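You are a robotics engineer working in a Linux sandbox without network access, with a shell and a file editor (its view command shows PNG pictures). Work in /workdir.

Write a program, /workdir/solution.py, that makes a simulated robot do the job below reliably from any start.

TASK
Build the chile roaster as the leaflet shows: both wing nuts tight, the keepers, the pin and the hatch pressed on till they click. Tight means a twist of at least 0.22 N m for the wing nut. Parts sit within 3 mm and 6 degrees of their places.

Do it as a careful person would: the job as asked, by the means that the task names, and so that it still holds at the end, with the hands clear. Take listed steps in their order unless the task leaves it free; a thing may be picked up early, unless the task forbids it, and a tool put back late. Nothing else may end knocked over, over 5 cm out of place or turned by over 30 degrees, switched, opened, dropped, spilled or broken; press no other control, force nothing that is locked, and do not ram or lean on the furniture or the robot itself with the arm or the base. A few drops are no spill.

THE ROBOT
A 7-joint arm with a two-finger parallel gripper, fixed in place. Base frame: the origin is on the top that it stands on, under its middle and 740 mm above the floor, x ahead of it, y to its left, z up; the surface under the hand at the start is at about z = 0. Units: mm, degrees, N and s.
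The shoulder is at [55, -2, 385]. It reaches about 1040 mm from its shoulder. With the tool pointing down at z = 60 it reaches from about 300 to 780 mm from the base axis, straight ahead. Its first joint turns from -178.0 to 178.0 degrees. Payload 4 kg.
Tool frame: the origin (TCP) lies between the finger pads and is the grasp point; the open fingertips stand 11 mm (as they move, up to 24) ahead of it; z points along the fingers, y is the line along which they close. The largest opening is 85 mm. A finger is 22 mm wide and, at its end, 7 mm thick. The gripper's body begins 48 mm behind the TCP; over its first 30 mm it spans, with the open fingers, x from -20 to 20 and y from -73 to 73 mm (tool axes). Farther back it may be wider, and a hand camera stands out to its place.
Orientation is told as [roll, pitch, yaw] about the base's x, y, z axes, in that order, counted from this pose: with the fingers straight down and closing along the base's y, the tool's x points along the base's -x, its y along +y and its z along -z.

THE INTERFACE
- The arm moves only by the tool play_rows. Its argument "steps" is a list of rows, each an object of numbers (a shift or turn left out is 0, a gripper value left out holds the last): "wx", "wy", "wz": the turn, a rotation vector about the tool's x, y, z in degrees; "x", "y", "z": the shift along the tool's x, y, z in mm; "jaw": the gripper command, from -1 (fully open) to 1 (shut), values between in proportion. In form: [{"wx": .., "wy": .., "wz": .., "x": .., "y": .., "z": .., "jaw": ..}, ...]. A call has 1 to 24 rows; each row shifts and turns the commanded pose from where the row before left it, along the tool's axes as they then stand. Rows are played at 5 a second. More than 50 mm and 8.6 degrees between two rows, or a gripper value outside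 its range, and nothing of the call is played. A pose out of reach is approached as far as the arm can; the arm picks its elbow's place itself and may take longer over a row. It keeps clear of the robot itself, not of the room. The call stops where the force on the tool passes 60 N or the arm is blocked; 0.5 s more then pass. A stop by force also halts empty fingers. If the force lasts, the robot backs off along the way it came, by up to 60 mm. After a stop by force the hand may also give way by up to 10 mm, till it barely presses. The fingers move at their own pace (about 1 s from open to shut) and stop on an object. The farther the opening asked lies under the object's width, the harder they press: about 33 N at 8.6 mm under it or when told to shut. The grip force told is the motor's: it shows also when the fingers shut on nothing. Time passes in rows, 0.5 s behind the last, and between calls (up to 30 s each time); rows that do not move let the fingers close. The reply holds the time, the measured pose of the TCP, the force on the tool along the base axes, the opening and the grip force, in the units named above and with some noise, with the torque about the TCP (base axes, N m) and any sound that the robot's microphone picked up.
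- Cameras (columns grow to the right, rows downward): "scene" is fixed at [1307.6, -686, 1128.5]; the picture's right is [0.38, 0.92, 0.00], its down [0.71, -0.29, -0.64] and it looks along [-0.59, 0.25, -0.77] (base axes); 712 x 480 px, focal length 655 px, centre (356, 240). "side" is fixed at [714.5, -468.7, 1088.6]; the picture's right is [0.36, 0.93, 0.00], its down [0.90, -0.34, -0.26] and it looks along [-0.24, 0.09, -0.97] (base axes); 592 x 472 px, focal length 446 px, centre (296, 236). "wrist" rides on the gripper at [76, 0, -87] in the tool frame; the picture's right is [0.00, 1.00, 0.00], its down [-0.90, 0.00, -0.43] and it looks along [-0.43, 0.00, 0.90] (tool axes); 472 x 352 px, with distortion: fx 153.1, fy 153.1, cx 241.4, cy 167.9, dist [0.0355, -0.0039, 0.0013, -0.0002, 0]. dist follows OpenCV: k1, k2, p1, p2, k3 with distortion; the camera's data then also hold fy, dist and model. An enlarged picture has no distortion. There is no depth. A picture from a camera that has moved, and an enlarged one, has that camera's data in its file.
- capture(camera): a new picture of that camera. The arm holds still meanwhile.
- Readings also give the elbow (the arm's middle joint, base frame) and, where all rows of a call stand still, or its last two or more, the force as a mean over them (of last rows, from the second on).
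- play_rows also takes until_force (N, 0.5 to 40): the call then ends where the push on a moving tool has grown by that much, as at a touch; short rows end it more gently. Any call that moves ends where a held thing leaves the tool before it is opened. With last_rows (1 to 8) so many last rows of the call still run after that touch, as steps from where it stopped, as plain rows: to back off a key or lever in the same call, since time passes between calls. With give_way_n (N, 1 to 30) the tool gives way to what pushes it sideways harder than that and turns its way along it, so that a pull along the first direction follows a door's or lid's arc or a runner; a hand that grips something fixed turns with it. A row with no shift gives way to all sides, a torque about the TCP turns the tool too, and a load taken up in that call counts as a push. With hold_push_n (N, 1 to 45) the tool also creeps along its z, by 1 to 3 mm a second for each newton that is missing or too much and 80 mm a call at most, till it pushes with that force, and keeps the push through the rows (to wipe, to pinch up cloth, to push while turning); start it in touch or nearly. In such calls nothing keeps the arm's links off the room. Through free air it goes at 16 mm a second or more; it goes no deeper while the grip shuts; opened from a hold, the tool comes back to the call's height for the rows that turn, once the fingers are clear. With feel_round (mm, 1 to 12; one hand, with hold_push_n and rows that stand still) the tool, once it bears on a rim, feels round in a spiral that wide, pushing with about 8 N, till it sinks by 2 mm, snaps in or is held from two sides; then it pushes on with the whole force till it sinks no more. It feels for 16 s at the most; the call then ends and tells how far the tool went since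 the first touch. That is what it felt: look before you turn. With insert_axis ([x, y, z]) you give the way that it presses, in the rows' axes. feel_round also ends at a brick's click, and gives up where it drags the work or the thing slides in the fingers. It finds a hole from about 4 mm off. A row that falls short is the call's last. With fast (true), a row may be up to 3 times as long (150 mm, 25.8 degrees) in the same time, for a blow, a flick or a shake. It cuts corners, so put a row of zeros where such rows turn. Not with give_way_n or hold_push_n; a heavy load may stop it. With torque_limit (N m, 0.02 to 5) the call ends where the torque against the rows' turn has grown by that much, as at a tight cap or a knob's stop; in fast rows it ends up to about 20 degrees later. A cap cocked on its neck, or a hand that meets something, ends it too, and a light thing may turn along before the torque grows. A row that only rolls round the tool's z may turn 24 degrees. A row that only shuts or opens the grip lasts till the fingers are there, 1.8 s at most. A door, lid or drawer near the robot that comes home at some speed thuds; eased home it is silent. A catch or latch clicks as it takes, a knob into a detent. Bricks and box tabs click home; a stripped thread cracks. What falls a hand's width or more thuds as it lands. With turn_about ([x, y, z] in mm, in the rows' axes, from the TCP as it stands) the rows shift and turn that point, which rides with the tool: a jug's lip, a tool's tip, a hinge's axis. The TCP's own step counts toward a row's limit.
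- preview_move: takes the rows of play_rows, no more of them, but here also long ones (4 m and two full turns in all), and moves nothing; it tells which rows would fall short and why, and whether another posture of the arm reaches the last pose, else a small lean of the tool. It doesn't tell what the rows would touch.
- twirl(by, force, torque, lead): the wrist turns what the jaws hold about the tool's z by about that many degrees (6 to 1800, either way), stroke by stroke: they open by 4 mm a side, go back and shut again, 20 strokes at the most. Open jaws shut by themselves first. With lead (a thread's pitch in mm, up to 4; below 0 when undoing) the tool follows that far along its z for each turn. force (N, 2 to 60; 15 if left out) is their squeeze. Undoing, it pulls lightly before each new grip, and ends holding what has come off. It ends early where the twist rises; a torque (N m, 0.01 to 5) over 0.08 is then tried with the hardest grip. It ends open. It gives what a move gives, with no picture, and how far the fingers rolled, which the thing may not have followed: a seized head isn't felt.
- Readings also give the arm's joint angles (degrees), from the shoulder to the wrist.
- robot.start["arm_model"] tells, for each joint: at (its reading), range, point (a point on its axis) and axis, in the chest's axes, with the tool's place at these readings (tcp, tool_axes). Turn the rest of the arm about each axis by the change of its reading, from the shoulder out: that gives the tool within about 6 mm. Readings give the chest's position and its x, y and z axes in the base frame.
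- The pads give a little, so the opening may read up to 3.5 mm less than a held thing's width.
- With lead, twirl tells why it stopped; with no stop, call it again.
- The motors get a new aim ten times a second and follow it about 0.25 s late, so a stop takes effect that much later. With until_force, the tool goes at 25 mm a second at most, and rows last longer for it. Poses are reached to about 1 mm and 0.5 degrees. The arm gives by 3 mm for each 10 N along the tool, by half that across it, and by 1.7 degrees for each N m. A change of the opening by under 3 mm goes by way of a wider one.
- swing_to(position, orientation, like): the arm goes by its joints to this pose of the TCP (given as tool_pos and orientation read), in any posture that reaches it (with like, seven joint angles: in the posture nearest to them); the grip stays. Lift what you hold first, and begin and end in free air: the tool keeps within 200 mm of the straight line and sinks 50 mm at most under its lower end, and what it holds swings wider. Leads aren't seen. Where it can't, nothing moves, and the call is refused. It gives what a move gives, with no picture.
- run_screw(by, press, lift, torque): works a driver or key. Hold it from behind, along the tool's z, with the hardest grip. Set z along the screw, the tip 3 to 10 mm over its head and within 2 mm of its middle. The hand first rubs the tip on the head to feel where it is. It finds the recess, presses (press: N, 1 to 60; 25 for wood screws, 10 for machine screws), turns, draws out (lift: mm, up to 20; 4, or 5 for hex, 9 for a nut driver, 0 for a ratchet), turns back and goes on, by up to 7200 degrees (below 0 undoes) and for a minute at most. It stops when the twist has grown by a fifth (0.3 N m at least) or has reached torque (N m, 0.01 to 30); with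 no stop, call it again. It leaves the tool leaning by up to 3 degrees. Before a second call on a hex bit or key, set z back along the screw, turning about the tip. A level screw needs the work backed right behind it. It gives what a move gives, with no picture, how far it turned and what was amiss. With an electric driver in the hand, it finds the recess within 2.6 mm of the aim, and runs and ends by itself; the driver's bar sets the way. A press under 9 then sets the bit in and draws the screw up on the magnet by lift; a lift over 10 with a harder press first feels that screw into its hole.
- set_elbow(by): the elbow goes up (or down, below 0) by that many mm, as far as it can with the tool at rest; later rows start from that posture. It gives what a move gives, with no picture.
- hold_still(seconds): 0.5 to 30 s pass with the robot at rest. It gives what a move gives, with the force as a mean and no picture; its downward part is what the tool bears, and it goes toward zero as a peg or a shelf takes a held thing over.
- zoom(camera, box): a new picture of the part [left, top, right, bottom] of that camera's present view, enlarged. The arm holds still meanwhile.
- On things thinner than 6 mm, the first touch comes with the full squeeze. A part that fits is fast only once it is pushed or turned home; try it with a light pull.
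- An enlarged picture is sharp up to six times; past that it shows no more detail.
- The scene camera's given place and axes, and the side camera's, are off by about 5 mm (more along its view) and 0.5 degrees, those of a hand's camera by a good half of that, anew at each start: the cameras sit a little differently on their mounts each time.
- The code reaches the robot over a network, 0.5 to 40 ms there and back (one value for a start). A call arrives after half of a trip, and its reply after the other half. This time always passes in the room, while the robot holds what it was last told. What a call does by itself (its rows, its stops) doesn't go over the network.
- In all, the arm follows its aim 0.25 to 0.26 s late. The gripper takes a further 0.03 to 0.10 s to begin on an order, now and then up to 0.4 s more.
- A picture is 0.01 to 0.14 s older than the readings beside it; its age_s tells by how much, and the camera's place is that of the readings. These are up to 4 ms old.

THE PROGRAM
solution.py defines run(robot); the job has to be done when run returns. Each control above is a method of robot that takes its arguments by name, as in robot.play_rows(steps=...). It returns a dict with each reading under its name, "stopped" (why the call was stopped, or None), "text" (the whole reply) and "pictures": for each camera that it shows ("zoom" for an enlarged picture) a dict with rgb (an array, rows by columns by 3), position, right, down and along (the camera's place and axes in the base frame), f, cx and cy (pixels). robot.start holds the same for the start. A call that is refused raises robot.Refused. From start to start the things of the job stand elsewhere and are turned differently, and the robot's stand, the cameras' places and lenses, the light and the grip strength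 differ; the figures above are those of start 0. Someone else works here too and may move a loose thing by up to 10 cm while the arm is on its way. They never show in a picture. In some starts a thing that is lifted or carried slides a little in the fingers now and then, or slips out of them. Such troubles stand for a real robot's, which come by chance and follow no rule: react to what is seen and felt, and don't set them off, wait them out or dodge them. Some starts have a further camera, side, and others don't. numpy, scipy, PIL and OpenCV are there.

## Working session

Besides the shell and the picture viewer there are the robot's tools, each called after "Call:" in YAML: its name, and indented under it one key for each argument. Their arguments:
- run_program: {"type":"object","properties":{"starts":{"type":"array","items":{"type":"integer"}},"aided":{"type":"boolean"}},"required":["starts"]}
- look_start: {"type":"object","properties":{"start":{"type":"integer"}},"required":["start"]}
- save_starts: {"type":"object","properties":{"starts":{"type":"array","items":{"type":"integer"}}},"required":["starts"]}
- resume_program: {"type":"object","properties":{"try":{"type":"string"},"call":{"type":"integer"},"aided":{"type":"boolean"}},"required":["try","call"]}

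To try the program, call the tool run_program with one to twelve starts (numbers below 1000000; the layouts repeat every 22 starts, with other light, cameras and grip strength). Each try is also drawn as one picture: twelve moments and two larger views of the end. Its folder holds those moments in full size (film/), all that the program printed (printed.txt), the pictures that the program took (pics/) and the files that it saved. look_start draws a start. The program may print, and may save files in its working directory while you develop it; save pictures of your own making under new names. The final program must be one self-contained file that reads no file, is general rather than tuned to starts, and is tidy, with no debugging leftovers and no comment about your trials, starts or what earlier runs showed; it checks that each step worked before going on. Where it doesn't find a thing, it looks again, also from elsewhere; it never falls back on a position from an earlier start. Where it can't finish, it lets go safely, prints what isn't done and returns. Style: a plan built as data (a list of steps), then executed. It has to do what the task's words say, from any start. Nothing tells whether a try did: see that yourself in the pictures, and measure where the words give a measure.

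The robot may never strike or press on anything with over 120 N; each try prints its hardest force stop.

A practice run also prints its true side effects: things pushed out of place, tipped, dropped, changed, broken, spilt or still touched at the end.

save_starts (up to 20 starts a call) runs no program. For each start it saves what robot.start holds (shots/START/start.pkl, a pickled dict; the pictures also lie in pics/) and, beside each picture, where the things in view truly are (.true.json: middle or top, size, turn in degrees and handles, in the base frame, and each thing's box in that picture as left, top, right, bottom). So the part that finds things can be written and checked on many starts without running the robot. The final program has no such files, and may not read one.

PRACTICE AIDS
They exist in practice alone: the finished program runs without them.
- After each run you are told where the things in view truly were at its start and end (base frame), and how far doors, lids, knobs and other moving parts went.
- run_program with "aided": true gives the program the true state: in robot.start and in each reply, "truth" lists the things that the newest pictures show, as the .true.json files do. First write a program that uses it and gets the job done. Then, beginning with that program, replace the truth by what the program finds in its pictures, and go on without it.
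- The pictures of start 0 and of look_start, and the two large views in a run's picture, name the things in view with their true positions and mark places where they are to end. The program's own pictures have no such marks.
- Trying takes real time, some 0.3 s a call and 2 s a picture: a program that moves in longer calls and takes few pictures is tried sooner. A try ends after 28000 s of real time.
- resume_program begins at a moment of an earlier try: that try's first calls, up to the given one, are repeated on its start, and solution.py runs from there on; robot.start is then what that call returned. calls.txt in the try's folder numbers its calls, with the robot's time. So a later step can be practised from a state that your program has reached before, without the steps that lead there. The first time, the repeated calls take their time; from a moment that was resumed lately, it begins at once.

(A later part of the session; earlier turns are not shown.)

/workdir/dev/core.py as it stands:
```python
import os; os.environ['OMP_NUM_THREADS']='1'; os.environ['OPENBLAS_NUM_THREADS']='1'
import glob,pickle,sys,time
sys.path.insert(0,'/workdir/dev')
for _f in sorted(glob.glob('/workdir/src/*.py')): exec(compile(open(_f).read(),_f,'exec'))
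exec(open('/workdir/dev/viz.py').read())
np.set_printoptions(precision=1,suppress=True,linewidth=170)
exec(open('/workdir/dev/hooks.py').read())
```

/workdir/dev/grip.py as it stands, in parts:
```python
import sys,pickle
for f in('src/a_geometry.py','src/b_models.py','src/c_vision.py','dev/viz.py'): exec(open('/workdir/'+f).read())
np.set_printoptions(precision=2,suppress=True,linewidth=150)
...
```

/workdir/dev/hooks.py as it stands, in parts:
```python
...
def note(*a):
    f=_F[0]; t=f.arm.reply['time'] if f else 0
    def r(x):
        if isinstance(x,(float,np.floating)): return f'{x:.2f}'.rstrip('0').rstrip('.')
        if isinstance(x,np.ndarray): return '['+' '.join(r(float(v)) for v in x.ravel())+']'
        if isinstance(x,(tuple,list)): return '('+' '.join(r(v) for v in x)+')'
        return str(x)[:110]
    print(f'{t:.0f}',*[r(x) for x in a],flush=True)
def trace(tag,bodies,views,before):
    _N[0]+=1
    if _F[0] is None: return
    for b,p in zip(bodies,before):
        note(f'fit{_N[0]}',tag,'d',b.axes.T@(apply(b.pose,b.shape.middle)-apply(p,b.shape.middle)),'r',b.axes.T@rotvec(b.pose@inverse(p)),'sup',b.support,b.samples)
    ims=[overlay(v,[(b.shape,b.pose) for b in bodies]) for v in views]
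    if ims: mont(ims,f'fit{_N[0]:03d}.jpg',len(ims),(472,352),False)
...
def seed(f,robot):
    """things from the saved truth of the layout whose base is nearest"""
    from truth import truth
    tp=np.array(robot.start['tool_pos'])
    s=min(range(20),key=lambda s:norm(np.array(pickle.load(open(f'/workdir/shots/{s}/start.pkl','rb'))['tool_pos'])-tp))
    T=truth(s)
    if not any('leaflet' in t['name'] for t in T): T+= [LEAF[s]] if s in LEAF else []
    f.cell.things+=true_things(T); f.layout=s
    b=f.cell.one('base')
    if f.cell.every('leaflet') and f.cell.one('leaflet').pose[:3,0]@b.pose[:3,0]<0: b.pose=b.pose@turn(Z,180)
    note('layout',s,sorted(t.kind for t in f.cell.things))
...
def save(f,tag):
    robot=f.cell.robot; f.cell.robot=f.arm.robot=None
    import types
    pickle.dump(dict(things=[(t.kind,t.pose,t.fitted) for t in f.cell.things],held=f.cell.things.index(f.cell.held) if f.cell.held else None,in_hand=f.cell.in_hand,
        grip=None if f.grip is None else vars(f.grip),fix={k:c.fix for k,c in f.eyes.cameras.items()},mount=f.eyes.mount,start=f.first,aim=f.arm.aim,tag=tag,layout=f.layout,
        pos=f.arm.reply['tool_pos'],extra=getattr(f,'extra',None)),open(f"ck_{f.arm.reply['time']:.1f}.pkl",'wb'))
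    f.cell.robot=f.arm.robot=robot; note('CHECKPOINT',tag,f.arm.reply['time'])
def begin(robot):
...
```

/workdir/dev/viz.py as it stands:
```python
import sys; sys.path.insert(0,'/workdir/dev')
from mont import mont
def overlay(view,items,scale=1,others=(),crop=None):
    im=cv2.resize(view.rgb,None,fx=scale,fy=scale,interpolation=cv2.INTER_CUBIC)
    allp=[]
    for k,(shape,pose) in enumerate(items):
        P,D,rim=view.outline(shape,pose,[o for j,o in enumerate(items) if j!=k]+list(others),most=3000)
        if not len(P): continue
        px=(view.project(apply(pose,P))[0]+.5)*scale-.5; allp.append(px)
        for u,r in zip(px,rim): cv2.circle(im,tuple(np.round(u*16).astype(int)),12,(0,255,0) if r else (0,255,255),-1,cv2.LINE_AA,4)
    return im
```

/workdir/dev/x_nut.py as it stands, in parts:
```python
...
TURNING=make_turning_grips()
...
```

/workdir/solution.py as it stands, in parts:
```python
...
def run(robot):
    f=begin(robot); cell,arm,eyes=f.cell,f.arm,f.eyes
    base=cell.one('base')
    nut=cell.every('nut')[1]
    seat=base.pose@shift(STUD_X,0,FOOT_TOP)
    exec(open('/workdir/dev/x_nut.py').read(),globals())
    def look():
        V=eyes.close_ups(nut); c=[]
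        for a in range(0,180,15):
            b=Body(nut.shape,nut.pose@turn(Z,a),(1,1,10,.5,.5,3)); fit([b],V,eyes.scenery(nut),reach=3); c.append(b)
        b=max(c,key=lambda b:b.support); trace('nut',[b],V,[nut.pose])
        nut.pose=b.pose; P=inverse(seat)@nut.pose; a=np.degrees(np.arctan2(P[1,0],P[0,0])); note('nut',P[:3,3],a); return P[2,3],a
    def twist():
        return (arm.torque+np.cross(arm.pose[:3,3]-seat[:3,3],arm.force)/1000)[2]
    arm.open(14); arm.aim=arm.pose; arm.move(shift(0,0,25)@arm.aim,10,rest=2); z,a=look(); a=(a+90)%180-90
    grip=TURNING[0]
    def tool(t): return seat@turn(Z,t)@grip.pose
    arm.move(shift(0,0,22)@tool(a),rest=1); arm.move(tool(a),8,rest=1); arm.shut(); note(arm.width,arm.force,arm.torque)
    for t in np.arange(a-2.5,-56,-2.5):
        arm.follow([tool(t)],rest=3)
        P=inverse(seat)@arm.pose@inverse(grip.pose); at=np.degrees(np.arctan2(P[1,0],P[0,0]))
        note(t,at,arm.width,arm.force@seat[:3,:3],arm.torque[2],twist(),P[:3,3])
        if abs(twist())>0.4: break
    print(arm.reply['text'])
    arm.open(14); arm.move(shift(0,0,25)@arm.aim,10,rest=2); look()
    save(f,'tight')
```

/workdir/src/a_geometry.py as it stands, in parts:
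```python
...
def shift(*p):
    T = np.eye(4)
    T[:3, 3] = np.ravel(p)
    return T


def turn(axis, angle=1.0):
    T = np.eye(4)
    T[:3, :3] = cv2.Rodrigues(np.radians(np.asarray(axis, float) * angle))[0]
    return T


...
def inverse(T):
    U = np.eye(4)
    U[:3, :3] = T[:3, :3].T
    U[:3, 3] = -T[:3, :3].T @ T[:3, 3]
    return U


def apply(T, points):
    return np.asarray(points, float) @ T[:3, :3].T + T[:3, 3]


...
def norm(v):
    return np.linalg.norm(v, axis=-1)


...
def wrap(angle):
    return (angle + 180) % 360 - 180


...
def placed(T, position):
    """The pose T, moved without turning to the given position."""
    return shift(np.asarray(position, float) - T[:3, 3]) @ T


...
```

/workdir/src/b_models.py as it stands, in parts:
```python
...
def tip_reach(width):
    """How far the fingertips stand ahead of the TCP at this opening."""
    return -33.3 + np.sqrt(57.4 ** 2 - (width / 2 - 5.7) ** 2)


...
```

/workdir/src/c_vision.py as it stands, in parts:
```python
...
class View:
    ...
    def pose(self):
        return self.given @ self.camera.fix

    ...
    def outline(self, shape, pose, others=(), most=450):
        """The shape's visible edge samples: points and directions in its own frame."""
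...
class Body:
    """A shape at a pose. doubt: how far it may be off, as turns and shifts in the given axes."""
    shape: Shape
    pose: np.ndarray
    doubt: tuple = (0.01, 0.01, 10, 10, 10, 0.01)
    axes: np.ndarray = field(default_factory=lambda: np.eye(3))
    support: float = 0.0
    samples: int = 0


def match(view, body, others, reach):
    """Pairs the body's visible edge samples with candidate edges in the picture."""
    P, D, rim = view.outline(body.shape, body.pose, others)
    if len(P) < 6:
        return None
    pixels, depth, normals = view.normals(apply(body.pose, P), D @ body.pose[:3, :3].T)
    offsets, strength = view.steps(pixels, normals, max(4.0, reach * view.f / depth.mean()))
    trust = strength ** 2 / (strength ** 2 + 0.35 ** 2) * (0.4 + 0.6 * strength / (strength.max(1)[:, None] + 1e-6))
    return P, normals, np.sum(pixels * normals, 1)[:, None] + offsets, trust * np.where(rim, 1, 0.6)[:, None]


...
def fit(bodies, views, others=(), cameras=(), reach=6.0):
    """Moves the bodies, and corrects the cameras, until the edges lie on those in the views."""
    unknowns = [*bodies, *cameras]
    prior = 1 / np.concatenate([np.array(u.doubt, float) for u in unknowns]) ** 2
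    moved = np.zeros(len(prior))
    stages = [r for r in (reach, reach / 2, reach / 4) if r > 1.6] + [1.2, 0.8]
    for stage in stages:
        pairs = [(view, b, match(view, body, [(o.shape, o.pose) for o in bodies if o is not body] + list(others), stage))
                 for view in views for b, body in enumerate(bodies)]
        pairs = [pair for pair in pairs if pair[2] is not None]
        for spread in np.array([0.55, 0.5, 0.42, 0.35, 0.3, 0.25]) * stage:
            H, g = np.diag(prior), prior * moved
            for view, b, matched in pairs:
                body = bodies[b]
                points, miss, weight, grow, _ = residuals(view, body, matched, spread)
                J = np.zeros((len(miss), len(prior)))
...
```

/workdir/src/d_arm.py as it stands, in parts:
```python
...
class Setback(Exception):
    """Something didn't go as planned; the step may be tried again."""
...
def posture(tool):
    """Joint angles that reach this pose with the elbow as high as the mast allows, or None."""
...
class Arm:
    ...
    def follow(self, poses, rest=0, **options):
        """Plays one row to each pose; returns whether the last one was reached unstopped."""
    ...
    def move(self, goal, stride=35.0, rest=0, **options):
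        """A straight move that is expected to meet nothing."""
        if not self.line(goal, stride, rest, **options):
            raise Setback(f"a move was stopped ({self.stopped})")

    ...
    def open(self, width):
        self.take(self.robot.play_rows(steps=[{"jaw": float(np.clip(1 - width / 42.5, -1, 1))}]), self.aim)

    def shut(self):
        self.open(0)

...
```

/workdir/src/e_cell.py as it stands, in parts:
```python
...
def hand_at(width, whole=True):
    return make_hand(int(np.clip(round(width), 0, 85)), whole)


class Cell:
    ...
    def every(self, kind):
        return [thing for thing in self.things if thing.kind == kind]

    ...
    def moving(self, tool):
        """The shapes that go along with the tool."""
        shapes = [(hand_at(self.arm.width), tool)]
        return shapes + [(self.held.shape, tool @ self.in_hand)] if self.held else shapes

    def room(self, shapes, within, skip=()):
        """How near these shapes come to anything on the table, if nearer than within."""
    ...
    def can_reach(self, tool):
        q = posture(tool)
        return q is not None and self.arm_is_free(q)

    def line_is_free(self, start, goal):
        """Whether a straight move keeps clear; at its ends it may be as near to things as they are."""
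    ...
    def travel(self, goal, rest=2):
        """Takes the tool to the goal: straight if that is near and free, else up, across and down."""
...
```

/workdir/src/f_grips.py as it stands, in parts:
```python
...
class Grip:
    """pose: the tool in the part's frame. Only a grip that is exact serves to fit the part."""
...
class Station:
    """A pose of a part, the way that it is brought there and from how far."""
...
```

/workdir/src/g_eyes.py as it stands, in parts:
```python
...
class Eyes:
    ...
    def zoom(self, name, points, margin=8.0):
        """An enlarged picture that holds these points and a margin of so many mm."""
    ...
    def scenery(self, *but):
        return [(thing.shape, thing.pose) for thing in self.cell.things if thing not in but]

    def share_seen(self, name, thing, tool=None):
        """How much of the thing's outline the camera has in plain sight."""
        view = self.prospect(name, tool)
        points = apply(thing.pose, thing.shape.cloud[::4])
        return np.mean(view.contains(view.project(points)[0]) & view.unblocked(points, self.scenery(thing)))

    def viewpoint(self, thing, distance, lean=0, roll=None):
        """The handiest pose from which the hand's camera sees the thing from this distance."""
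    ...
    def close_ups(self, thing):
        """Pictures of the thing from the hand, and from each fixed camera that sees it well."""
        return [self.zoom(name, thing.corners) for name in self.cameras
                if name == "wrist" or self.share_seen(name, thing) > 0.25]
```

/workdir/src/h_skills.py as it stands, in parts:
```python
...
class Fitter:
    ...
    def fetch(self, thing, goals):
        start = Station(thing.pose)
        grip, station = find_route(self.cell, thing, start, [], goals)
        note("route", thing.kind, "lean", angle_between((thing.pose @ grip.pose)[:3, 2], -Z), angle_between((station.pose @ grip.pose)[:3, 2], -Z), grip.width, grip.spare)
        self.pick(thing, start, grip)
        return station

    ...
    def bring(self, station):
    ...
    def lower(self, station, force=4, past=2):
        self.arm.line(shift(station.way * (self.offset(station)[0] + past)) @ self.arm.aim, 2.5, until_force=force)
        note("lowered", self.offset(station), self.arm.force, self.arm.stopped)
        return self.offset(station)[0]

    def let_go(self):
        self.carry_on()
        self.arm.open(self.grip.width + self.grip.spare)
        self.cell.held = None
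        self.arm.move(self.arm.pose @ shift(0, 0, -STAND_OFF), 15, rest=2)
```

Call:
resume_program:
  try: "020_start1"
  call: 346

```text
start 1: the program ran to its end; ended at 563 s after 35 calls; force stops 0; side effects: none; picture: runs/023_start1/film.png
truly, at the start (base frame, mm): roaster base middle [484.0, 278.0, 19.0], turned 10.0 degrees; roaster upright middle [-22.0, 427.0, 56.0], turned -172.0 degrees; roaster upright middle [452.0, 464.0, 56.0], turned -27.0 degrees; flame spreader middle [771.0, 443.0, 8.0], turned 147.0 degrees; mesh drum middle [145.0, 292.0, 46.0], turned -178.0 degrees; crank middle [293.0, 458.0, 35.0], turned -115.0 degrees; wing nut middle [402.0, 558.0, 11.0], turned 78.0 degrees; axle keeper middle [363.0, 493.0, 9.0], turned 133.0 degrees; wing nut middle [174.0, 416.0, 11.0], turned -49.0 degrees; axle keeper middle [571.0, 449.0, 9.0], turned -44.0 degrees; drum hatch middle [725.0, 265.0, 15.0], turned 115.0 degrees; linch pin middle [335.0, 517.0, 19.0], turned 116.0 degrees; chile roaster leaflet middle [453.0, 34.0, 133.0], turned 176.0 degrees; crank holder middle [95.0, 440.0, 46.0], turned 180.0 degrees
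truly, at the end (base frame, mm): roaster base middle [495.0, 280.0, 19.0], turned 9.0 degrees; roaster upright middle [378.0, 262.0, 70.0], turned -171.0 degrees; roaster upright middle [611.0, 298.0, 70.0], turned 9.0 degrees; flame spreader middle [771.0, 443.0, 8.0], turned 147.0 degrees; mesh drum middle [145.0, 292.0, 46.0], turned -178.0 degrees; crank middle [293.0, 458.0, 35.0], turned -115.0 degrees; wing nut middle [402.0, 558.0, 11.0], turned 78.0 degrees; axle keeper middle [363.0, 493.0, 9.0], turned 133.0 degrees; wing nut middle [371.0, 261.0, 30.0], turned -178.0 degrees; axle keeper middle [571.0, 449.0, 9.0], turned -44.0 degrees; drum hatch middle [725.0, 265.0, 15.0], turned 115.0 degrees; linch pin middle [335.0, 517.0, 19.0], turned 116.0 degrees; chile roaster leaflet middle [453.0, 34.0, 133.0], turned 176.0 degrees; crank holder middle [95.0, 440.0, 46.0], turned 180.0 degrees
521 RESUMED snug
524 fit1 nut d [-0.54 -0.62 -0.44] r [-1.16 0.74 109.19] sup 0.95 200
524 nut [0.59 0.74 -0.02] -175.25
528 4.2 [0.26 0.2 0.26] [-0.03 0.05 -0.05]
530 2.25 2.25 4.2 [1.66 1.66 0.65] 0.05 0.08 [1.18 0.63 0.51]
531 -0.25 -0.15 4.3 [2.69 2.62 1.18] 0.12 0.17 [1.47 0.87 0.45]
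532 -2.75 -2.45 4.3 [1.63 2.25 0.84] 0.11 0.16 [1.34 0.11 0.44]
534 -5.25 -5.15 4.8 [2.12 2.26 0.56] 0.1 0.15 [1.3 0.43 0.44]
535 -7.75 -7.45 4.8 [3.35 2.15 0.6] 0.12 0.17 [1.48 0.54 0.28]
536 -10.25 -9.95 5 [2.41 2.06 0.66] 0.14 0.19 [1.17 -0.16 0.38]
538 -12.75 -12.25 5 [2.24 1.74 0.45] 0.17 0.21 [1.41 0.19 0.34]
539 -15.25 -14.85 5.7 [2.01 0.96 0.48] 0.19 0.22 [1.54 -0.62 0.38]
540 -17.75 -17.45 5.7 [2.85 1.24 0.45] 0.16 0.2 [1.68 -0.18 0.51]
542 -20.25 -20.05 6.2 [3.69 1.73 0.64] 0.14 0.2 [1.47 -0.29 0.45]
543 -22.75 -22.35 6.2 [3.84 2.09 0.7] 0.1 0.17 [1.8 -0.03 0.38]
544 -25.25 -25.05 6.4 [4.36 1.65 0.99] 0.16 0.23 [2.29 0.36 0.25]
546 -27.75 -27.35 6.8 [4.95 0.77 1.5] 0.11 0.17 [1.77 0.18 0.28]
547 -30.25 -29.75 6.8 [3.71 2.39 1.26] 0.15 0.23 [2.19 0.31 0.31]
548 -32.75 -32.35 6.8 [4.55 1.04 0.9] 0.11 0.18 [1.94 -0.9 0.11]
550 -35.25 -35.05 7 [5.29 1.08 1.24] 0.08 0.16 [2.47 -0.56 0.18]
551 -37.75 -37.45 7 [4.99 -0 1.01] 0.14 0.21 [1.67 -1.32 -0.05]
552 -40.25 -39.95 7 [4.79 1.1 0.64] 0.12 0.21 [2.17 -1.33 0.11]
554 -42.75 -42.15 7.7 [4.87 1.46 0.92] 0.16 0.25 [2.62 -1.17 0.14]
555 -45.25 -44.85 7.1 [5.48 0.7 0.71] 0.07 0.17 [2.36 -1.64 0.08]
556 -47.75 -47.75 0 [3.46 -1.48 0.34] 0 0.04 [-0.31 -1.69 0.45]
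558 -50.25 -50.35 0 [1.05 -2.15 -0.26] 0.02 0.01 [0.72 -0.72 0.38]
559 -52.75 -52.55 0 [2.17 -1.65 0.7] -0.02 -0.01 [1.04 -0.5 0.34]
560 -55.25 -55.25 0 [2.2 -2.45 -0] 0.02 0.03 [0.63 -0.55 0.41]
time: 560.3
tool_pos: [345.8, 271.0, 51.4]
orientation: [0.0, -0.1, 134.6]
ft_force: [-2.9, 2.3, 0.5]
mean force: [-2.59, 2.04, 0.0]
wrist_torque: [0.05, 0.08, 0.02]
width: 0.0
finger_force: 16.3
joint angles: [65.7, 52.3, 32.2, 118.0, -62.0, 28.6, -31.2]
elbow: [203.5, 304.2, 637.9]
joints allow a turn about the tool's z of: [150.0, -330.0]
chest position: [-0.1, -0.0, 384.7]
chest axes: [[1.0, 0.0, 0.0], [0.0, 1.0, 0.0], [0.0, 0.0, 1.0]]
563 fit2 nut d [1.07 0.94 -1.18] r [-1.14 -1.01 -0.73] sup 0.56 250
563 nut [-0.77 0.25 -1.18] -175.97
563 CHECKPOINT tight 562.7
```

```bash
cd /workdir
python - <<'E'
s=open('solution.py').read()
s=s[:s.index("    grip=TURNING[0]")]+'''    grip=shift(10,0,12.2)@DOWN@shift(0,0,-tip_reach(3.2))
    def tool(t): return seat@turn(Z,t)@grip
    arm.move(shift(0,0,22)@tool(a),rest=1); arm.move(shift(0,0,2.5)@tool(a),8,rest=1); arm.shut(); note(arm.width,arm.force,arm.torque)
    arm.follow([arm.aim],rest=9,hold_push_n=25); note(arm.width,arm.force,arm.torque,(inverse(tool(a))@arm.pose)[:3,3])
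    for t in np.arange(a-2.5,-40,-2.5):
        arm.follow([shift(0,0,2.5)@tool(t)],rest=3,hold_push_n=25)
        P=inverse(seat)@arm.pose@inverse(grip); at=np.degrees(np.arctan2(P[1,0],P[0,0]))
        note(t,at,arm.width,arm.force@seat[:3,:3],arm.torque[2],twist(),P[:3,3],arm.stopped)
        if abs(twist())>0.7: break
    print(arm.reply['text'])
    arm.open(14); arm.aim=arm.pose; arm.move(shift(0,0,25)@arm.aim,10,rest=2); look()
'''
open('solution.py','w').write(s)
E
```

```text
(no output)
```

Call:
resume_program:
  try: "020_start1"
  call: 346

```text
start 1: the program ran to its end; ended at 557 s after 29 calls; force stops 0; side effects: none; picture: runs/024_start1/film.png
truly, at the start (base frame, mm): roaster base middle [484.0, 278.0, 19.0], turned 10.0 degrees; roaster upright middle [-22.0, 427.0, 56.0], turned -172.0 degrees; roaster upright middle [452.0, 464.0, 56.0], turned -27.0 degrees; flame spreader middle [771.0, 443.0, 8.0], turned 147.0 degrees; mesh drum middle [145.0, 292.0, 46.0], turned -178.0 degrees; crank middle [293.0, 458.0, 35.0], turned -115.0 degrees; wing nut middle [402.0, 558.0, 11.0], turned 78.0 degrees; axle keeper middle [363.0, 493.0, 9.0], turned 133.0 degrees; wing nut middle [174.0, 416.0, 11.0], turned -49.0 degrees; axle keeper middle [571.0, 449.0, 9.0], turned -44.0 degrees; drum hatch middle [725.0, 265.0, 15.0], turned 115.0 degrees; linch pin middle [335.0, 517.0, 19.0], turned 116.0 degrees; chile roaster leaflet middle [453.0, 34.0, 133.0], turned 176.0 degrees; crank holder middle [95.0, 440.0, 46.0], turned 180.0 degrees
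truly, at the end (base frame, mm): roaster base middle [484.0, 278.0, 19.0], turned 10.0 degrees; roaster upright middle [367.0, 258.0, 70.0], turned -170.0 degrees; roaster upright middle [600.0, 298.0, 70.0], turned 10.0 degrees; flame spreader middle [771.0, 443.0, 8.0], turned 147.0 degrees; mesh drum middle [145.0, 292.0, 46.0], turned -178.0 degrees; crank middle [293.0, 458.0, 35.0], turned -115.0 degrees; wing nut middle [402.0, 558.0, 11.0], turned 78.0 degrees; axle keeper middle [363.0, 493.0, 9.0], turned 133.0 degrees; wing nut middle [360.0, 256.0, 30.0], turned 167.0 degrees; axle keeper middle [571.0, 449.0, 9.0], turned -44.0 degrees; drum hatch middle [725.0, 265.0, 15.0], turned 115.0 degrees; linch pin middle [335.0, 517.0, 19.0], turned 116.0 degrees; chile roaster leaflet middle [453.0, 34.0, 133.0], turned 176.0 degrees; crank holder middle [95.0, 440.0, 46.0], turned 180.0 degrees
521 RESUMED snug
524 fit1 nut d [-0.57 -0.51 -0.34] r [-1.89 1.29 108.45] sup 0.96 211
524 nut [0.58 0.77 0.09] -175.99
528 4.3 [-0.26 0.1 0.05] [-0.01 0.05 -0.01]
531 4.3 [-3.26 -2.69 21.46] [-0.07 0.04 -0.01] [-0.55 0.29 0.15]
532 1.51 1.45 4.3 [3.68 4.04 24.47] 0.09 0.13 [0.33 0.47 -0.22] None
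534 -0.99 -0.95 4.3 [3.69 4.21 24.18] 0.1 0.14 [0.2 0.5 -0.3] None
535 -3.49 -3.35 4.3 [3.35 3.64 24.59] 0.07 0.11 [0.25 0.49 -0.4] None
536 -5.99 -5.95 4.5 [4.27 3.63 24.93] 0.14 0.18 [0.41 0.76 -0.32] None
538 -8.49 -8.45 4.5 [3.81 4.56 24.83] 0.17 0.22 [0.33 0.81 -0.3] None
539 -10.99 -10.85 4.5 [3.76 3.9 24.3] 0.18 0.22 [0.28 0.89 -0.28] None
540 -13.49 -13.25 4.5 [4.14 4.53 24.99] 0.13 0.18 [0.31 0.84 -0.32] None
542 -15.99 -15.65 4.5 [3.49 3.82 24.96] 0.25 0.3 [0.42 0.62 -0.3] None
543 -18.49 -17.95 4.5 [4.05 4.13 25] 0.18 0.23 [0.46 0.82 -0.28] None
544 -20.99 -20.45 4.5 [4.58 4.63 25.07] 0.26 0.32 [0.39 1.1 -0.42] None
546 -23.49 -23.15 5 [4.41 4.17 24.82] 0.22 0.27 [0.42 1.25 -0.4] None
547 -25.99 -25.86 5 [4.22 4.88 24.59] 0.2 0.26 [0.52 1.52 -0.38] None
548 -28.49 -28.35 5.2 [5.47 5.4 25.19] 0.26 0.33 [0.68 1.87 -0.3] None
550 -30.99 -30.55 5.5 [5.87 5.37 25.33] 0.24 0.31 [0.91 2.22 -0.33] None
551 -33.49 -33.05 5.5 [6.78 6.87 25.14] 0.24 0.33 [1.17 2.65 -0.23] None
552 -35.99 -35.75 6 [5.65 7.42 25.37] 0.19 0.28 [1.36 3.13 -0.22] None
554 -38.49 -38.25 6.6 [5.73 6.83 25.06] 0.25 0.33 [1.8 3.57 -0.22] None
time: 553.7
tool_pos: [350.3, 257.5, 54.9]
orientation: [0.0, 0.2, 151.6]
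ft_force: [-4.1, -7.1, 22.7]
mean force: [-4.48, -7.71, 25.06]
wrist_torque: [-0.09, -0.19, 0.25]
width: 6.6
finger_force: 24.2
joint angles: [60.7, 50.2, 27.1, 119.1, -56.8, 24.5, -16.6]
elbow: [226.3, 281.2, 653.1]
joints allow a turn about the tool's z of: [170.0, -310.0]
chest position: [-0.2, -0.1, 384.7]
chest axes: [[1.0, 0.0, 0.0003], [0.0, 1.0, 0.0002], [-0.0003, -0.0002, 1.0]]
557 fit2 nut d [0.28 0.45 -0.14] r [-1.08 4.87 153.94] sup 0.94 216
557 nut [0.31 0.32 -0.06] -21.97
```

```bash
cd /workdir
python - <<'E'
s=open('src/c_vision.py').read()
s=s.replace('''    """A shape at a pose. doubt: how far it may be off, as turns and shifts in the given axes."""''','''    """A shape at a pose. doubt: how far it may be off, as turns and shifts in the given axes.

    riders are further (shape, pose in the body's frame) pairs that go along with it.
    """''')
s=s.replace('''    axes: np.ndarray = field(default_factory=lambda: np.eye(3))
    support: float = 0.0
    samples: int = 0
''','''    axes: np.ndarray = field(default_factory=lambda: np.eye(3))
    riders: tuple = ()
    support: float = 0.0
    samples: int = 0

    @property
    def parts(self):
        return [(self.shape, self.pose), *((shape, self.pose @ pose) for shape, pose in self.riders)]
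''')
s=s.replace('''    P, D, rim = view.outline(body.shape, body.pose, others)
    if len(P) < 6:
        return None
    pixels, depth, normals = view.normals(apply(body.pose, P), D @ body.pose[:3, :3].T)
''','''    parts, lines = body.parts, []
    for i, (shape, pose) in enumerate(parts):
        P, D, rim = view.outline(shape, pose, [*others, *parts[:i], *parts[i + 1:]])
        lines.append((apply(pose, P), D @ pose[:3, :3].T, rim))
    points, directions, rim = (np.concatenate(column) for column in zip(*lines))
    if len(points) < 6:
        return None
    P, (pixels, depth, normals) = apply(inverse(body.pose), points), view.normals(points, directions)
''')
s=s.replace('''match(view, body, [(o.shape, o.pose) for o in bodies if o is not body] + list(others), stage))''','''match(view, body, [p for o in bodies if o is not body for p in o.parts] + list(others), stage))''')
open('src/c_vision.py','w').write(s)
s=open('src/g_eyes.py').read()
s+='''
    def refit_build(self, views, but=None):
        """Finds the base again, with all that is fitted on it; returns how well that lies on the pictures."""
        base = self.cell.one("base")
        build = [thing for thing in self.cell.things if thing.fitted]
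        riders = [(thing.shape, inverse(base.pose) @ thing.pose) for thing in build if thing not in (base, but)]
        body = Body(base.shape, base.pose, (0.01, 0.01, 1, 4, 4, 0.01), riders=riders)
        fit([body], views, self.scenery(*(thing for thing in build if thing is not but)), reach=6)
        trace("build", [body], views, [base.pose])
        if body.support > 0.45:
            change = body.pose @ inverse(base.pose)
            for thing in build:
                thing.pose = change @ thing.pose
        return body.support
'''
open('src/g_eyes.py','w').write(s)
s=open('dev/hooks.py').read()
s=s.replace("ims=[overlay(v,[(b.shape,b.pose) for b in bodies]) for v in views]","ims=[overlay(v,[p for b in bodies for p in b.parts]) for v in views]")
s=s.replace("    b=f.cell.one('base')\n","    b=f.cell.one('base'); b.fitted=True\n")
open('dev/hooks.py','w').write(s)
E
cat > src/i_nut.py <<'E'


# ----------------------------------------------------------------------------
# Wing nuts. The upright leaves no room to twirl the hand, so a fingertip sweeps
# the nut down by half turns, and short gripped strokes do the rest.
# ----------------------------------------------------------------------------

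PITCH = 1.0
SNUG, TIGHT = 0.12, 0.34     # N m
SWEEP = [(-6, 27), (-5, 22), (-3, 20), (-1, 18.5), (1.5, 17), (4, 15.5), (8, 14.2), (12, 13), (17, 11.7), (22, 10.2), (26, 8.5),
         (26.2, 4.5), (25.3, 0.5), (23, -3), (19.7, -6), (16, -8.2), (12, -10), (8, -12), (3.5, -13.5)]


def make_turning_grips():
    """Holds in the nut's frame: on the hub with the outer wing against one pad, or on both wing tips."""
    family = []
    for side in (0, 180):
        roll = turn(Z, side) @ DOWN
        for lean, out, up in ((0, 8, 4), (10, 8, 4), (20, 7, 5.5), (30, 4, 7.2), (40, 1, 8.8)):
            pose = turn(Z, -15) @ shift(out, 0, up) @ turn(Y, lean) @ roll @ shift(0, 0, -tip_reach(14))
            family.append(Grip(pose, 14, 11, lean, False))
        for lean in (0, 10, 20):
            pose = turn(Z, -85) @ shift(0, 0, 16) @ turn(Y, lean) @ roll @ shift(0, 0, 6 - tip_reach(36))
            family.append(Grip(pose, 36, 9, 45 + lean, False))
    return family


TURNING_GRIPS = make_turning_grips()


class NutJob:
    """Runs down and tightens one nut. height and angle tell its pose over its seat."""

    def __init__(self, fitter, nut, place):
        self.cell, self.arm, self.eyes = fitter.cell, fitter.arm, fitter.eyes
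        self.nut, self.place = nut, place
        self.roll_at = functools.cache(self.roll_at)

    @property
    def seat(self):
        return self.cell.one("base").pose @ self.place

    def advance(self, angle):
        self.nut.pose = self.nut.pose @ shift(0, 0, -angle / 360 * PITCH) @ turn(Z, -angle)

    def read(self):
        """Looks at the nut; returns its height over the seat and the angle of its outer wing."""
        cell, eyes, nut = self.cell, self.eyes, self.nut
        eyes.come_to_see(nut, 140)
        eyes.refit_build([eyes.zoom("wrist", apply(self.seat, box((-36, 25), (-48, 48), (-5, 25))))], nut)
        views, height = eyes.close_ups(nut), (inverse(self.seat) @ nut.pose)[2, 3]
        expected, bodies = inverse(self.seat) @ nut.pose, []
        for angle in range(0, 180, 15):
            pose = self.seat @ placed(expected, (0, 0, height)) @ turn(Z, angle)
            bodies.append(Body(nut.shape, pose, (0.1, 0.1, 10, 0.4, 0.4, 2)))
            fit(bodies[-1:], views, eyes.scenery(nut), reach=3)
            if bodies[-1].support > 0.85:
                break
        body = max(bodies, key=lambda body: body.support)
        trace("nut", [body], views, [nut.pose])
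        if body.support < 0.6:
            raise Setback("the nut isn't seen on its stud")
        nut.pose = body.pose
        pose = inverse(self.seat) @ nut.pose
        return pose[2, 3], (np.degrees(np.arctan2(pose[1, 0], pose[0, 0])) + 90) % 180 - 90

    def sweep(self, height, count, **options):
        """Pushes the outer wing round with the shut fingertips, once for each half turn."""
        cell, arm = self.cell, self.arm
        rolls = [self.seat @ turn(Z, side) @ DOWN @ shift(0, 0, -tip_reach(0)) for side in (0, 180)]
        rolls = [roll for roll in rolls if all(cell.can_reach(shift(self.seat[:3, :2] @ p + 30 * Z) @ roll) for p in SWEEP[::5])]
        if not rolls:
            raise Setback("the nut is out of reach")
        roll = min(rolls, key=lambda roll: abs(posture(shift(0, 0, 30) @ roll)[6]))

        def finger(point, up):
            return shift(self.seat[:3, :3] @ (*point, height + up)) @ roll

        if arm.width > 2:
            arm.shut()
        cell.travel(finger(SWEEP[0], 30), rest=0)
        for _ in range(count):
            arm.follow([finger(SWEEP[0], 30), finger(SWEEP[0], 15), finger(SWEEP[0], 14.5)])
            done = arm.follow([finger(point, 14.5) for point in SWEEP[1:]], **options)
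            F = arm.force
            arm.follow([shift(0, 0, 15) @ shift(2 * self.seat[:3, 0]) @ arm.aim], rest=1)
            note("sweep", done, F)
            if not done:
                return False
            height -= PITCH / 2
        self.nut.pose = self.seat @ shift(0, 0, max(height, 0)) @ turn(Z, 60)
        return True

    def roll_at(self, grip, angle):
        """The last joint's angle with this grip on the nut at this angle; None if there is no room."""
        tool = self.seat @ turn(Z, angle) @ grip.pose
        shapes = [(hand_at(grip.width + grip.spare), shift(0, 0, up) @ tool) for up in (0, 24)] + [(hand_at(grip.width), tool)]
        if self.cell.can_reach(tool) and self.cell.can_reach(shift(0, 0, 25) @ tool):
            if self.cell.room(shapes, 1.8, [self.nut]) >= 1.8:
                return posture(tool)[6]
        return None

    def best_stroke(self, angle, family):
        """The grip that turns the nut farthest from this angle, with the angles where it starts and ends."""
        options = []
        for grip, start in itertools.product(family, (angle, wrap(angle + 180))):
            end = first = 4 * int(np.ceil(start / 4 - 0.25))
            while self.roll_at(grip, first) is not None and self.roll_at(grip, end - 4) is not None:
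                if abs(self.roll_at(grip, end - 4) - self.roll_at(grip, end)) > 20:
                    break
                end -= 4
            if start - end > 8:
                roll = abs(self.roll_at(grip, first) - self.arm.joints[6])
                options.append((min(start - end, 70) - grip.cost - roll / 15, grip, start, end))
        return max(options, key=lambda option: option[0])[1:] if options else None

    def twist(self):
        return (self.arm.torque + np.cross(self.arm.pose[:3, 3] - self.seat[:3, 3], self.arm.force) / 1000)[2]

    def stroke(self, height, grip, start, end):
        """Turns the nut in the grip until it is tight or the stroke ends; returns the twist at the end."""
        cell, arm = self.cell, self.arm

        def tool(angle):
            return self.seat @ shift(0, 0, max(height, 0)) @ turn(Z, angle) @ grip.pose

        arm.open(grip.width + grip.spare)
        cell.travel(shift(0, 0, 24) @ tool(start))
        arm.move(tool(start), 6, rest=1, until_force=8)
        arm.shut()
        note("stroke", TURNING_GRIPS.index(grip), start, end, arm.width, arm.force)
        twists = [0.0]
        if abs(arm.width - grip.width) < 4:
            arm.follow([tool(a) for a in np.linspace(start, end, int((start - end) / 5) + 2)[1:]], torque_limit=SNUG)
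            pose = inverse(tool(0) @ inverse(grip.pose)) @ arm.pose @ inverse(grip.pose)
            angle = end + wrap(np.degrees(np.arctan2(pose[1, 0], pose[0, 0])) - end)
            twists = [SNUG * bool(arm.stopped)]
            note("  ran to", angle, arm.stopped)
            while angle - 3 >= end and np.mean(twists[-3:]) < TIGHT:
                angle -= 3
                arm.follow([tool(angle)], rest=2)
                twists.append(self.twist())
                note("  ", angle, twists[-1], arm.width, arm.force)
            self.advance(start - angle)
        arm.open(grip.width + grip.spare)
        arm.move(shift(0, 0, 24) @ arm.pose, 12)
        return np.mean(twists[-3:])

    def run(self):
        snug = False
        for _ in range(24):
            height, angle = self.read()
            note("nut at", height, angle)
            stroke = self.best_stroke(angle, TURNING_GRIPS if snug else [g for g in TURNING_GRIPS if g.cost < 15]) if height < 1.1 else None
            if height >= 1.1:
                self.sweep(height, min(4, int((height - 0.6) / PITCH * 2)))
            elif stroke:
                twist = self.stroke(height, *stroke)
                if twist >= TIGHT:
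                    return
                snug = twist >= SNUG
            else:
                snug = not self.sweep(height, 1, until_force=3.3)
        raise Setback("the nut doesn't get tight")
E
cat >> src/g_eyes.py <<'E'

    def come_to_see(self, thing, distance):
        """Moves the hand, by a little if that will do, to where its camera sees the thing."""
        cell, here = self.cell, self.arm.pose
        options = []
        for x, y, z in itertools.product((0, -35, 35, -70), (0, -30, 30), (15, 45)):
            tool = shift(z * Z + (here[:3, :2] @ (x, y)) * (1, 1, 0)) @ here
            if norm(apply(tool, self.mount[:3, 3]) - thing.middle) < 1.3 * distance:
                options.append((norm((x, y, z)) / 600 - self.share_seen("wrist", thing, tool), tool))
        for cost, tool in sorted(options, key=lambda option: option[0]):
            if cost < -0.5 and cell.can_reach(tool) and cell.room(cell.moving(tool), 6) >= 6 and cell.line_is_free(here, tool):
                return self.arm.move(tool, rest=2)
        tool = self.viewpoint(thing, distance)
        if tool is None:
            raise Setback(f"there is no place from which to see the {thing.kind}")
        cell.travel(tool)
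E
cat > solution.py <<'E'
exec(open('/workdir/dev/core.py').read())
def run(robot):
    f=begin(robot); cell,arm,eyes=f.cell,f.arm,f.eyes
    base=cell.one('base'); base.fitted=True
    for u in cell.every('upright'): u.fitted=True
    nut=cell.every('nut')[1]; nut.fitted=True; arm.aim=arm.pose
    NutJob(f,nut,shift(STUD_X,0,FOOT_TOP)).run()
    note('tight'); note(NutJob(f,nut,shift(STUD_X,0,FOOT_TOP)).read())
    nut=cell.every('nut')[0]; place=turn(Z,180)@shift(STUD_X,0,FOOT_TOP)
    st=f.fetch(nut,[Station(base.pose@place@shift(0,0,6)@turn(Z,10+s),stroke=10) for s in (0,180)])
    f.bring(st); f.lower(st,3); f.let_go(); nut.fitted=True
    save(f,'nut2 on')
    NutJob(f,nut,place).run()
    note('tight'); note(NutJob(f,nut,place).read())
    save(f,'nuts')
E
```

```text
(no output)
```

Call:
resume_program:
  try: "013_start1"
  call: 75

```text
start 1: the program crashed; ended at 147 s after 25 calls; force stops 0; side effects: none; picture: runs/025_start1/film.png
truly, at the start (base frame, mm): roaster base middle [484.0, 278.0, 19.0], turned 10.0 degrees; roaster upright middle [-22.0, 427.0, 56.0], turned -172.0 degrees; roaster upright middle [452.0, 464.0, 56.0], turned -27.0 degrees; flame spreader middle [771.0, 443.0, 8.0], turned 147.0 degrees; mesh drum middle [145.0, 292.0, 46.0], turned -178.0 degrees; crank middle [293.0, 458.0, 35.0], turned -115.0 degrees; wing nut middle [402.0, 558.0, 11.0], turned 78.0 degrees; axle keeper middle [363.0, 493.0, 9.0], turned 133.0 degrees; wing nut middle [174.0, 416.0, 11.0], turned -49.0 degrees; axle keeper middle [571.0, 449.0, 9.0], turned -44.0 degrees; drum hatch middle [725.0, 265.0, 15.0], turned 115.0 degrees; linch pin middle [335.0, 517.0, 19.0], turned 116.0 degrees; chile roaster leaflet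 middle [453.0, 34.0, 133.0], turned 176.0 degrees; crank holder middle [95.0, 440.0, 46.0], turned 180.0 degrees
truly, at the end (base frame, mm): roaster base middle [499.0, 294.0, 19.0], turned 4.0 degrees; roaster upright middle [381.0, 284.0, 70.0], turned -175.0 degrees; roaster upright middle [616.0, 303.0, 70.0], turned 5.0 degrees; flame spreader middle [771.0, 443.0, 8.0], turned 147.0 degrees; mesh drum middle [145.0, 292.0, 46.0], turned -178.0 degrees; crank middle [293.0, 458.0, 35.0], turned -115.0 degrees; wing nut middle [402.0, 558.0, 11.0], turned 78.0 degrees; axle keeper middle [363.0, 493.0, 9.0], turned 133.0 degrees; wing nut middle [373.0, 284.0, 35.0], turned 20.0 degrees; axle keeper middle [571.0, 449.0, 9.0], turned -44.0 degrees; drum hatch middle [725.0, 265.0, 15.0], turned 115.0 degrees; linch pin middle [335.0, 517.0, 19.0], turned 116.0 degrees; chile roaster leaflet middle [453.0, 34.0, 133.0], turned 176.0 degrees; crank holder middle [95.0, 440.0, 46.0], turned 180.0 degrees
113 RESUMED nut on
115 fit1 build d [0.05 0.24 -0] r [-0 -0 0.08] sup 0.98 404
115 fit2 nut d [-0.03 -0.24 0.2] r [0.01 0.02 0.05] sup 0.96 470
115 nut at 6.36 -18.1
127 sweep True [-4.2 -2.8 1.9]
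133 sweep True [-5.4 -2.5 1.7]
139 sweep True [-4 -5.4 8.3]
145 sweep True [-5.4 -0.3 1.4]
147 fit3 build d [2.21 -0.16 -0] r [0 -0 -1.48] sup 0.3 244
147 fit4 nut d [-0.86 0.07 1.05] r [0 0.01 15.45] sup 0.19 470
Traceback (most recent call last):
  File "solution.py", line 7, in run
    NutJob(f,nut,shift(STUD_X,0,FOOT_TOP)).run()
    ~~~~~~~~~~~~~~~~~~~~~~~~~~~~~~~~~~~~~~~~~~^^
  File "/workdir/src/i_nut.py", line 152, in run
    height, angle = self.read()
                    ~~~~~~~~~^^
  File "/workdir/src/i_nut.py", line 62, in read
    raise Setback("the nut isn't seen on its stud")
<run_path>.Setback: the nut isn't seen on its stud
```

```bash
cd /workdir; cat > solution.py <<'E'
exec(open('/workdir/dev/core.py').read())
def run(robot):
    f=begin(robot); cell,arm,eyes=f.cell,f.arm,f.eyes
    base=cell.one('base'); base.fitted=True
    for u in cell.every('upright'): u.fitted=True
    nut=cell.every('nut')[1]; nut.fitted=True; arm.aim=arm.pose
    J=NutJob(f,nut,shift(STUD_X,0,FOOT_TOP))
    arm.shut()
    P=np.array(SWEEP,float); L=np.r_[0,np.cumsum(norm(np.diff(P,axis=0)))]
    for step,single in ((3,True),(3,True),(1.5,False),(2.2,False),(3,False)):
        h,a=J.read(); note('nut',h,a)
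        roll=J.seat@DOWN@shift(0,0,-tip_reach(0))
        def finger(p,up): return shift(J.seat[:3,:3]@(*p,h+up))@roll
        cell.travel(finger(P[0],30)); arm.move(finger(P[0],14.5),8,rest=1)
        pts=[(np.interp(s,L,P[:,0]),np.interp(s,L,P[:,1])) for s in np.linspace(0,L[-1],int(L[-1]/step))[1:]]
        def at(): return (inverse(J.seat)@arm.pose@shift(0,0,tip_reach(0)))[:3,3]-(0,0,h)
        if single:
            for p in pts:
                arm.follow([finger(p,14.5)],rest=1); note(p,at(),arm.force@J.seat[:3,:3])
                if norm(arm.force)>4.2: eyes.close_ups(nut); break
        else:
            ok=arm.follow([finger(p,14.5) for p in pts],until_force=3.5); note(step,ok,at(),arm.force@J.seat[:3,:3])
        arm.move(shift(0,0,16)@arm.aim,rest=1); nut.pose=J.seat@shift(0,0,h)@turn(Z,60)
    J.read()
E
```

```text
(no output)
```

Call:
resume_program:
  try: "013_start1"
  call: 75

```text
start 1: the program ran to its end; ended at 176 s after 78 calls; force stops 0; side effects: none; picture: runs/026_start1/film.png
truly, at the start (base frame, mm): roaster base middle [484.0, 278.0, 19.0], turned 10.0 degrees; roaster upright middle [-22.0, 427.0, 56.0], turned -172.0 degrees; roaster upright middle [452.0, 464.0, 56.0], turned -27.0 degrees; flame spreader middle [771.0, 443.0, 8.0], turned 147.0 degrees; mesh drum middle [145.0, 292.0, 46.0], turned -178.0 degrees; crank middle [293.0, 458.0, 35.0], turned -115.0 degrees; wing nut middle [402.0, 558.0, 11.0], turned 78.0 degrees; axle keeper middle [363.0, 493.0, 9.0], turned 133.0 degrees; wing nut middle [174.0, 416.0, 11.0], turned -49.0 degrees; axle keeper middle [571.0, 449.0, 9.0], turned -44.0 degrees; drum hatch middle [725.0, 265.0, 15.0], turned 115.0 degrees; linch pin middle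 [335.0, 517.0, 19.0], turned 116.0 degrees; chile roaster leaflet middle [453.0, 34.0, 133.0], turned 176.0 degrees; crank holder middle [95.0, 440.0, 46.0], turned 180.0 degrees
truly, at the end (base frame, mm): roaster base middle [483.0, 280.0, 19.0], turned 9.0 degrees; roaster upright middle [366.0, 261.0, 70.0], turned -171.0 degrees; roaster upright middle [599.0, 298.0, 70.0], turned 9.0 degrees; flame spreader middle [771.0, 443.0, 8.0], turned 147.0 degrees; mesh drum middle [145.0, 292.0, 46.0], turned -178.0 degrees; crank middle [293.0, 458.0, 35.0], turned -115.0 degrees; wing nut middle [402.0, 558.0, 11.0], turned 78.0 degrees; axle keeper middle [363.0, 493.0, 9.0], turned 133.0 degrees; wing nut middle [358.0, 260.0, 35.0], turned 23.0 degrees; axle keeper middle [571.0, 449.0, 9.0], turned -44.0 degrees; drum hatch middle [725.0, 265.0, 15.0], turned 115.0 degrees; linch pin middle [335.0, 517.0, 19.0], turned 116.0 degrees; chile roaster leaflet middle [453.0, 34.0, 133.0], turned 176.0 degrees; crank holder middle [95.0, 440.0, 46.0], turned 180.0 degrees
113 RESUMED nut on
116 fit1 build d [0.18 0.16 -0] r [-0 -0 0.09] sup 0.97 417
116 fit2 nut d [-0.22 -0.01 0.39] r [0.02 0.01 -0.04] sup 0.96 494
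116 nut 6.55 -18.2
123 (-5.37 23.84) [-5.17 23.48 14.24] [-0.57 0.2 -0]
124 (-4.05 21.05) [-3.7 20.28 14.14] [0.15 -0.33 -0.4]
125 (-1.62 18.96) [-1.9 17.83 14.24] [0.34 -0.36 -1.1]
126 (1.1 17.24) [0.61 16.44 14.24] [-0.04 -0.81 -0.1]
126 (3.86 15.58) [3.6 14.39 14.24] [-0.1 0.02 -0.8]
127 (6.9 14.56) [6.64 14.36 14.04] [-0.48 -0.42 -0.8]
128 (9.98 13.61) [10.07 13.66 14.24] [0.8 -0.65 0]
129 (13.07 12.72) [12.83 13.18 14.04] [-0.86 -0.26 -0.3]
130 (16.19 11.91) [16.48 12.07 14.04] [-0.56 -0.31 0.6]
131 (19.28 11.02) [19.32 10.86 14.14] [-0.59 0.71 -0]
132 (22.35 10.05) [22.11 9.97 14.04] [-0.28 -0.46 -0.4]
133 (25.31 8.79) [24.66 8.26 14.34] [0.36 0.34 -0]
134 (26.12 6.03) [26.22 6.81 14.14] [-0.51 -0.01 0.9]
135 (25.83 2.86) [25.8 3.23 14.24] [0.28 0.46 -0.1]
136 (24.86 -0.17) [25.19 0.14 14.24] [0.96 2.57 -0.1]
137 (23.09 -2.86) [23.58 -2.96 14.64] [1.34 2.41 -0.7]
138 (20.74 -5.05) [21.3 -5.31 14.64] [1.45 0.15 -0.4]
138 (18.14 -6.93) [18.72 -7.34 14.64] [2.24 0.01 -0.5]
139 (15.34 -8.5) [15.43 -8.65 14.74] [2.5 0.37 -0.1]
140 (12.4 -9.82) [13.47 -9.42 14.54] [2.96 2.42 0.2]
141 (9.52 -11.24) [10.94 -10.96 14.14] [4.59 2.44 1.9]
144 fit3 build d [-0.37 0.53 -0] r [-0 -0 0.08] sup 0.99 335
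144 fit4 nut d [0.24 -0.6 -0.97] r [-0.01 -0.03 13.42] sup 0.91 480
144 nut 5.59 73.42
148 (-5.37 23.84) [-5.86 23.99 13.92] [1.15 0.2 0.3]
149 (-4.05 21.05) [-5.19 22.89 14.02] [-1.41 3.5 0.3]
150 (-1.62 18.96) [-3.53 21.07 14.52] [-2 3.6 1.2]
152 fit5 build d [-0.47 1.35 -0] r [-0 0 -0.58] sup 0.96 339
152 fit6 nut d [-0.02 -0.06 0.32] r [-0.01 -0.02 4.92] sup 0.95 515
152 nut 5.9 64.92
157 1.5 False [-4.66 22.37 14.4] [0.18 2.3 -0.4]
159 fit7 build d [0.06 0.55 -0] r [-0 0 0.04] sup 0.94 324
159 fit8 nut d [-0.22 -0.35 0.07] r [0.01 0.01 2.81] sup 0.91 497
159 nut 5.98 62.81
164 2.2 False [3.87 13.78 14.92] [0.23 -1.05 0]
167 fit9 build d [-0.01 -0.54 -0] r [-0 -0 -0.14] sup 0.96 228
167 fit10 nut d [-0.22 -0.08 -0.24] r [-0.08 0.05 135.49] sup 0.97 510
167 nut 5.74 15.49
174 3 False [3.67 15.74 12.96] [0.25 0.26 0.2]
176 fit11 build d [-0.8 0.17 -0] r [-0 0 -0.1] sup 0.96 236
176 fit12 nut d [-0.25 -0.09 0.02] r [-0.04 0.05 132.66] sup 0.95 514
```

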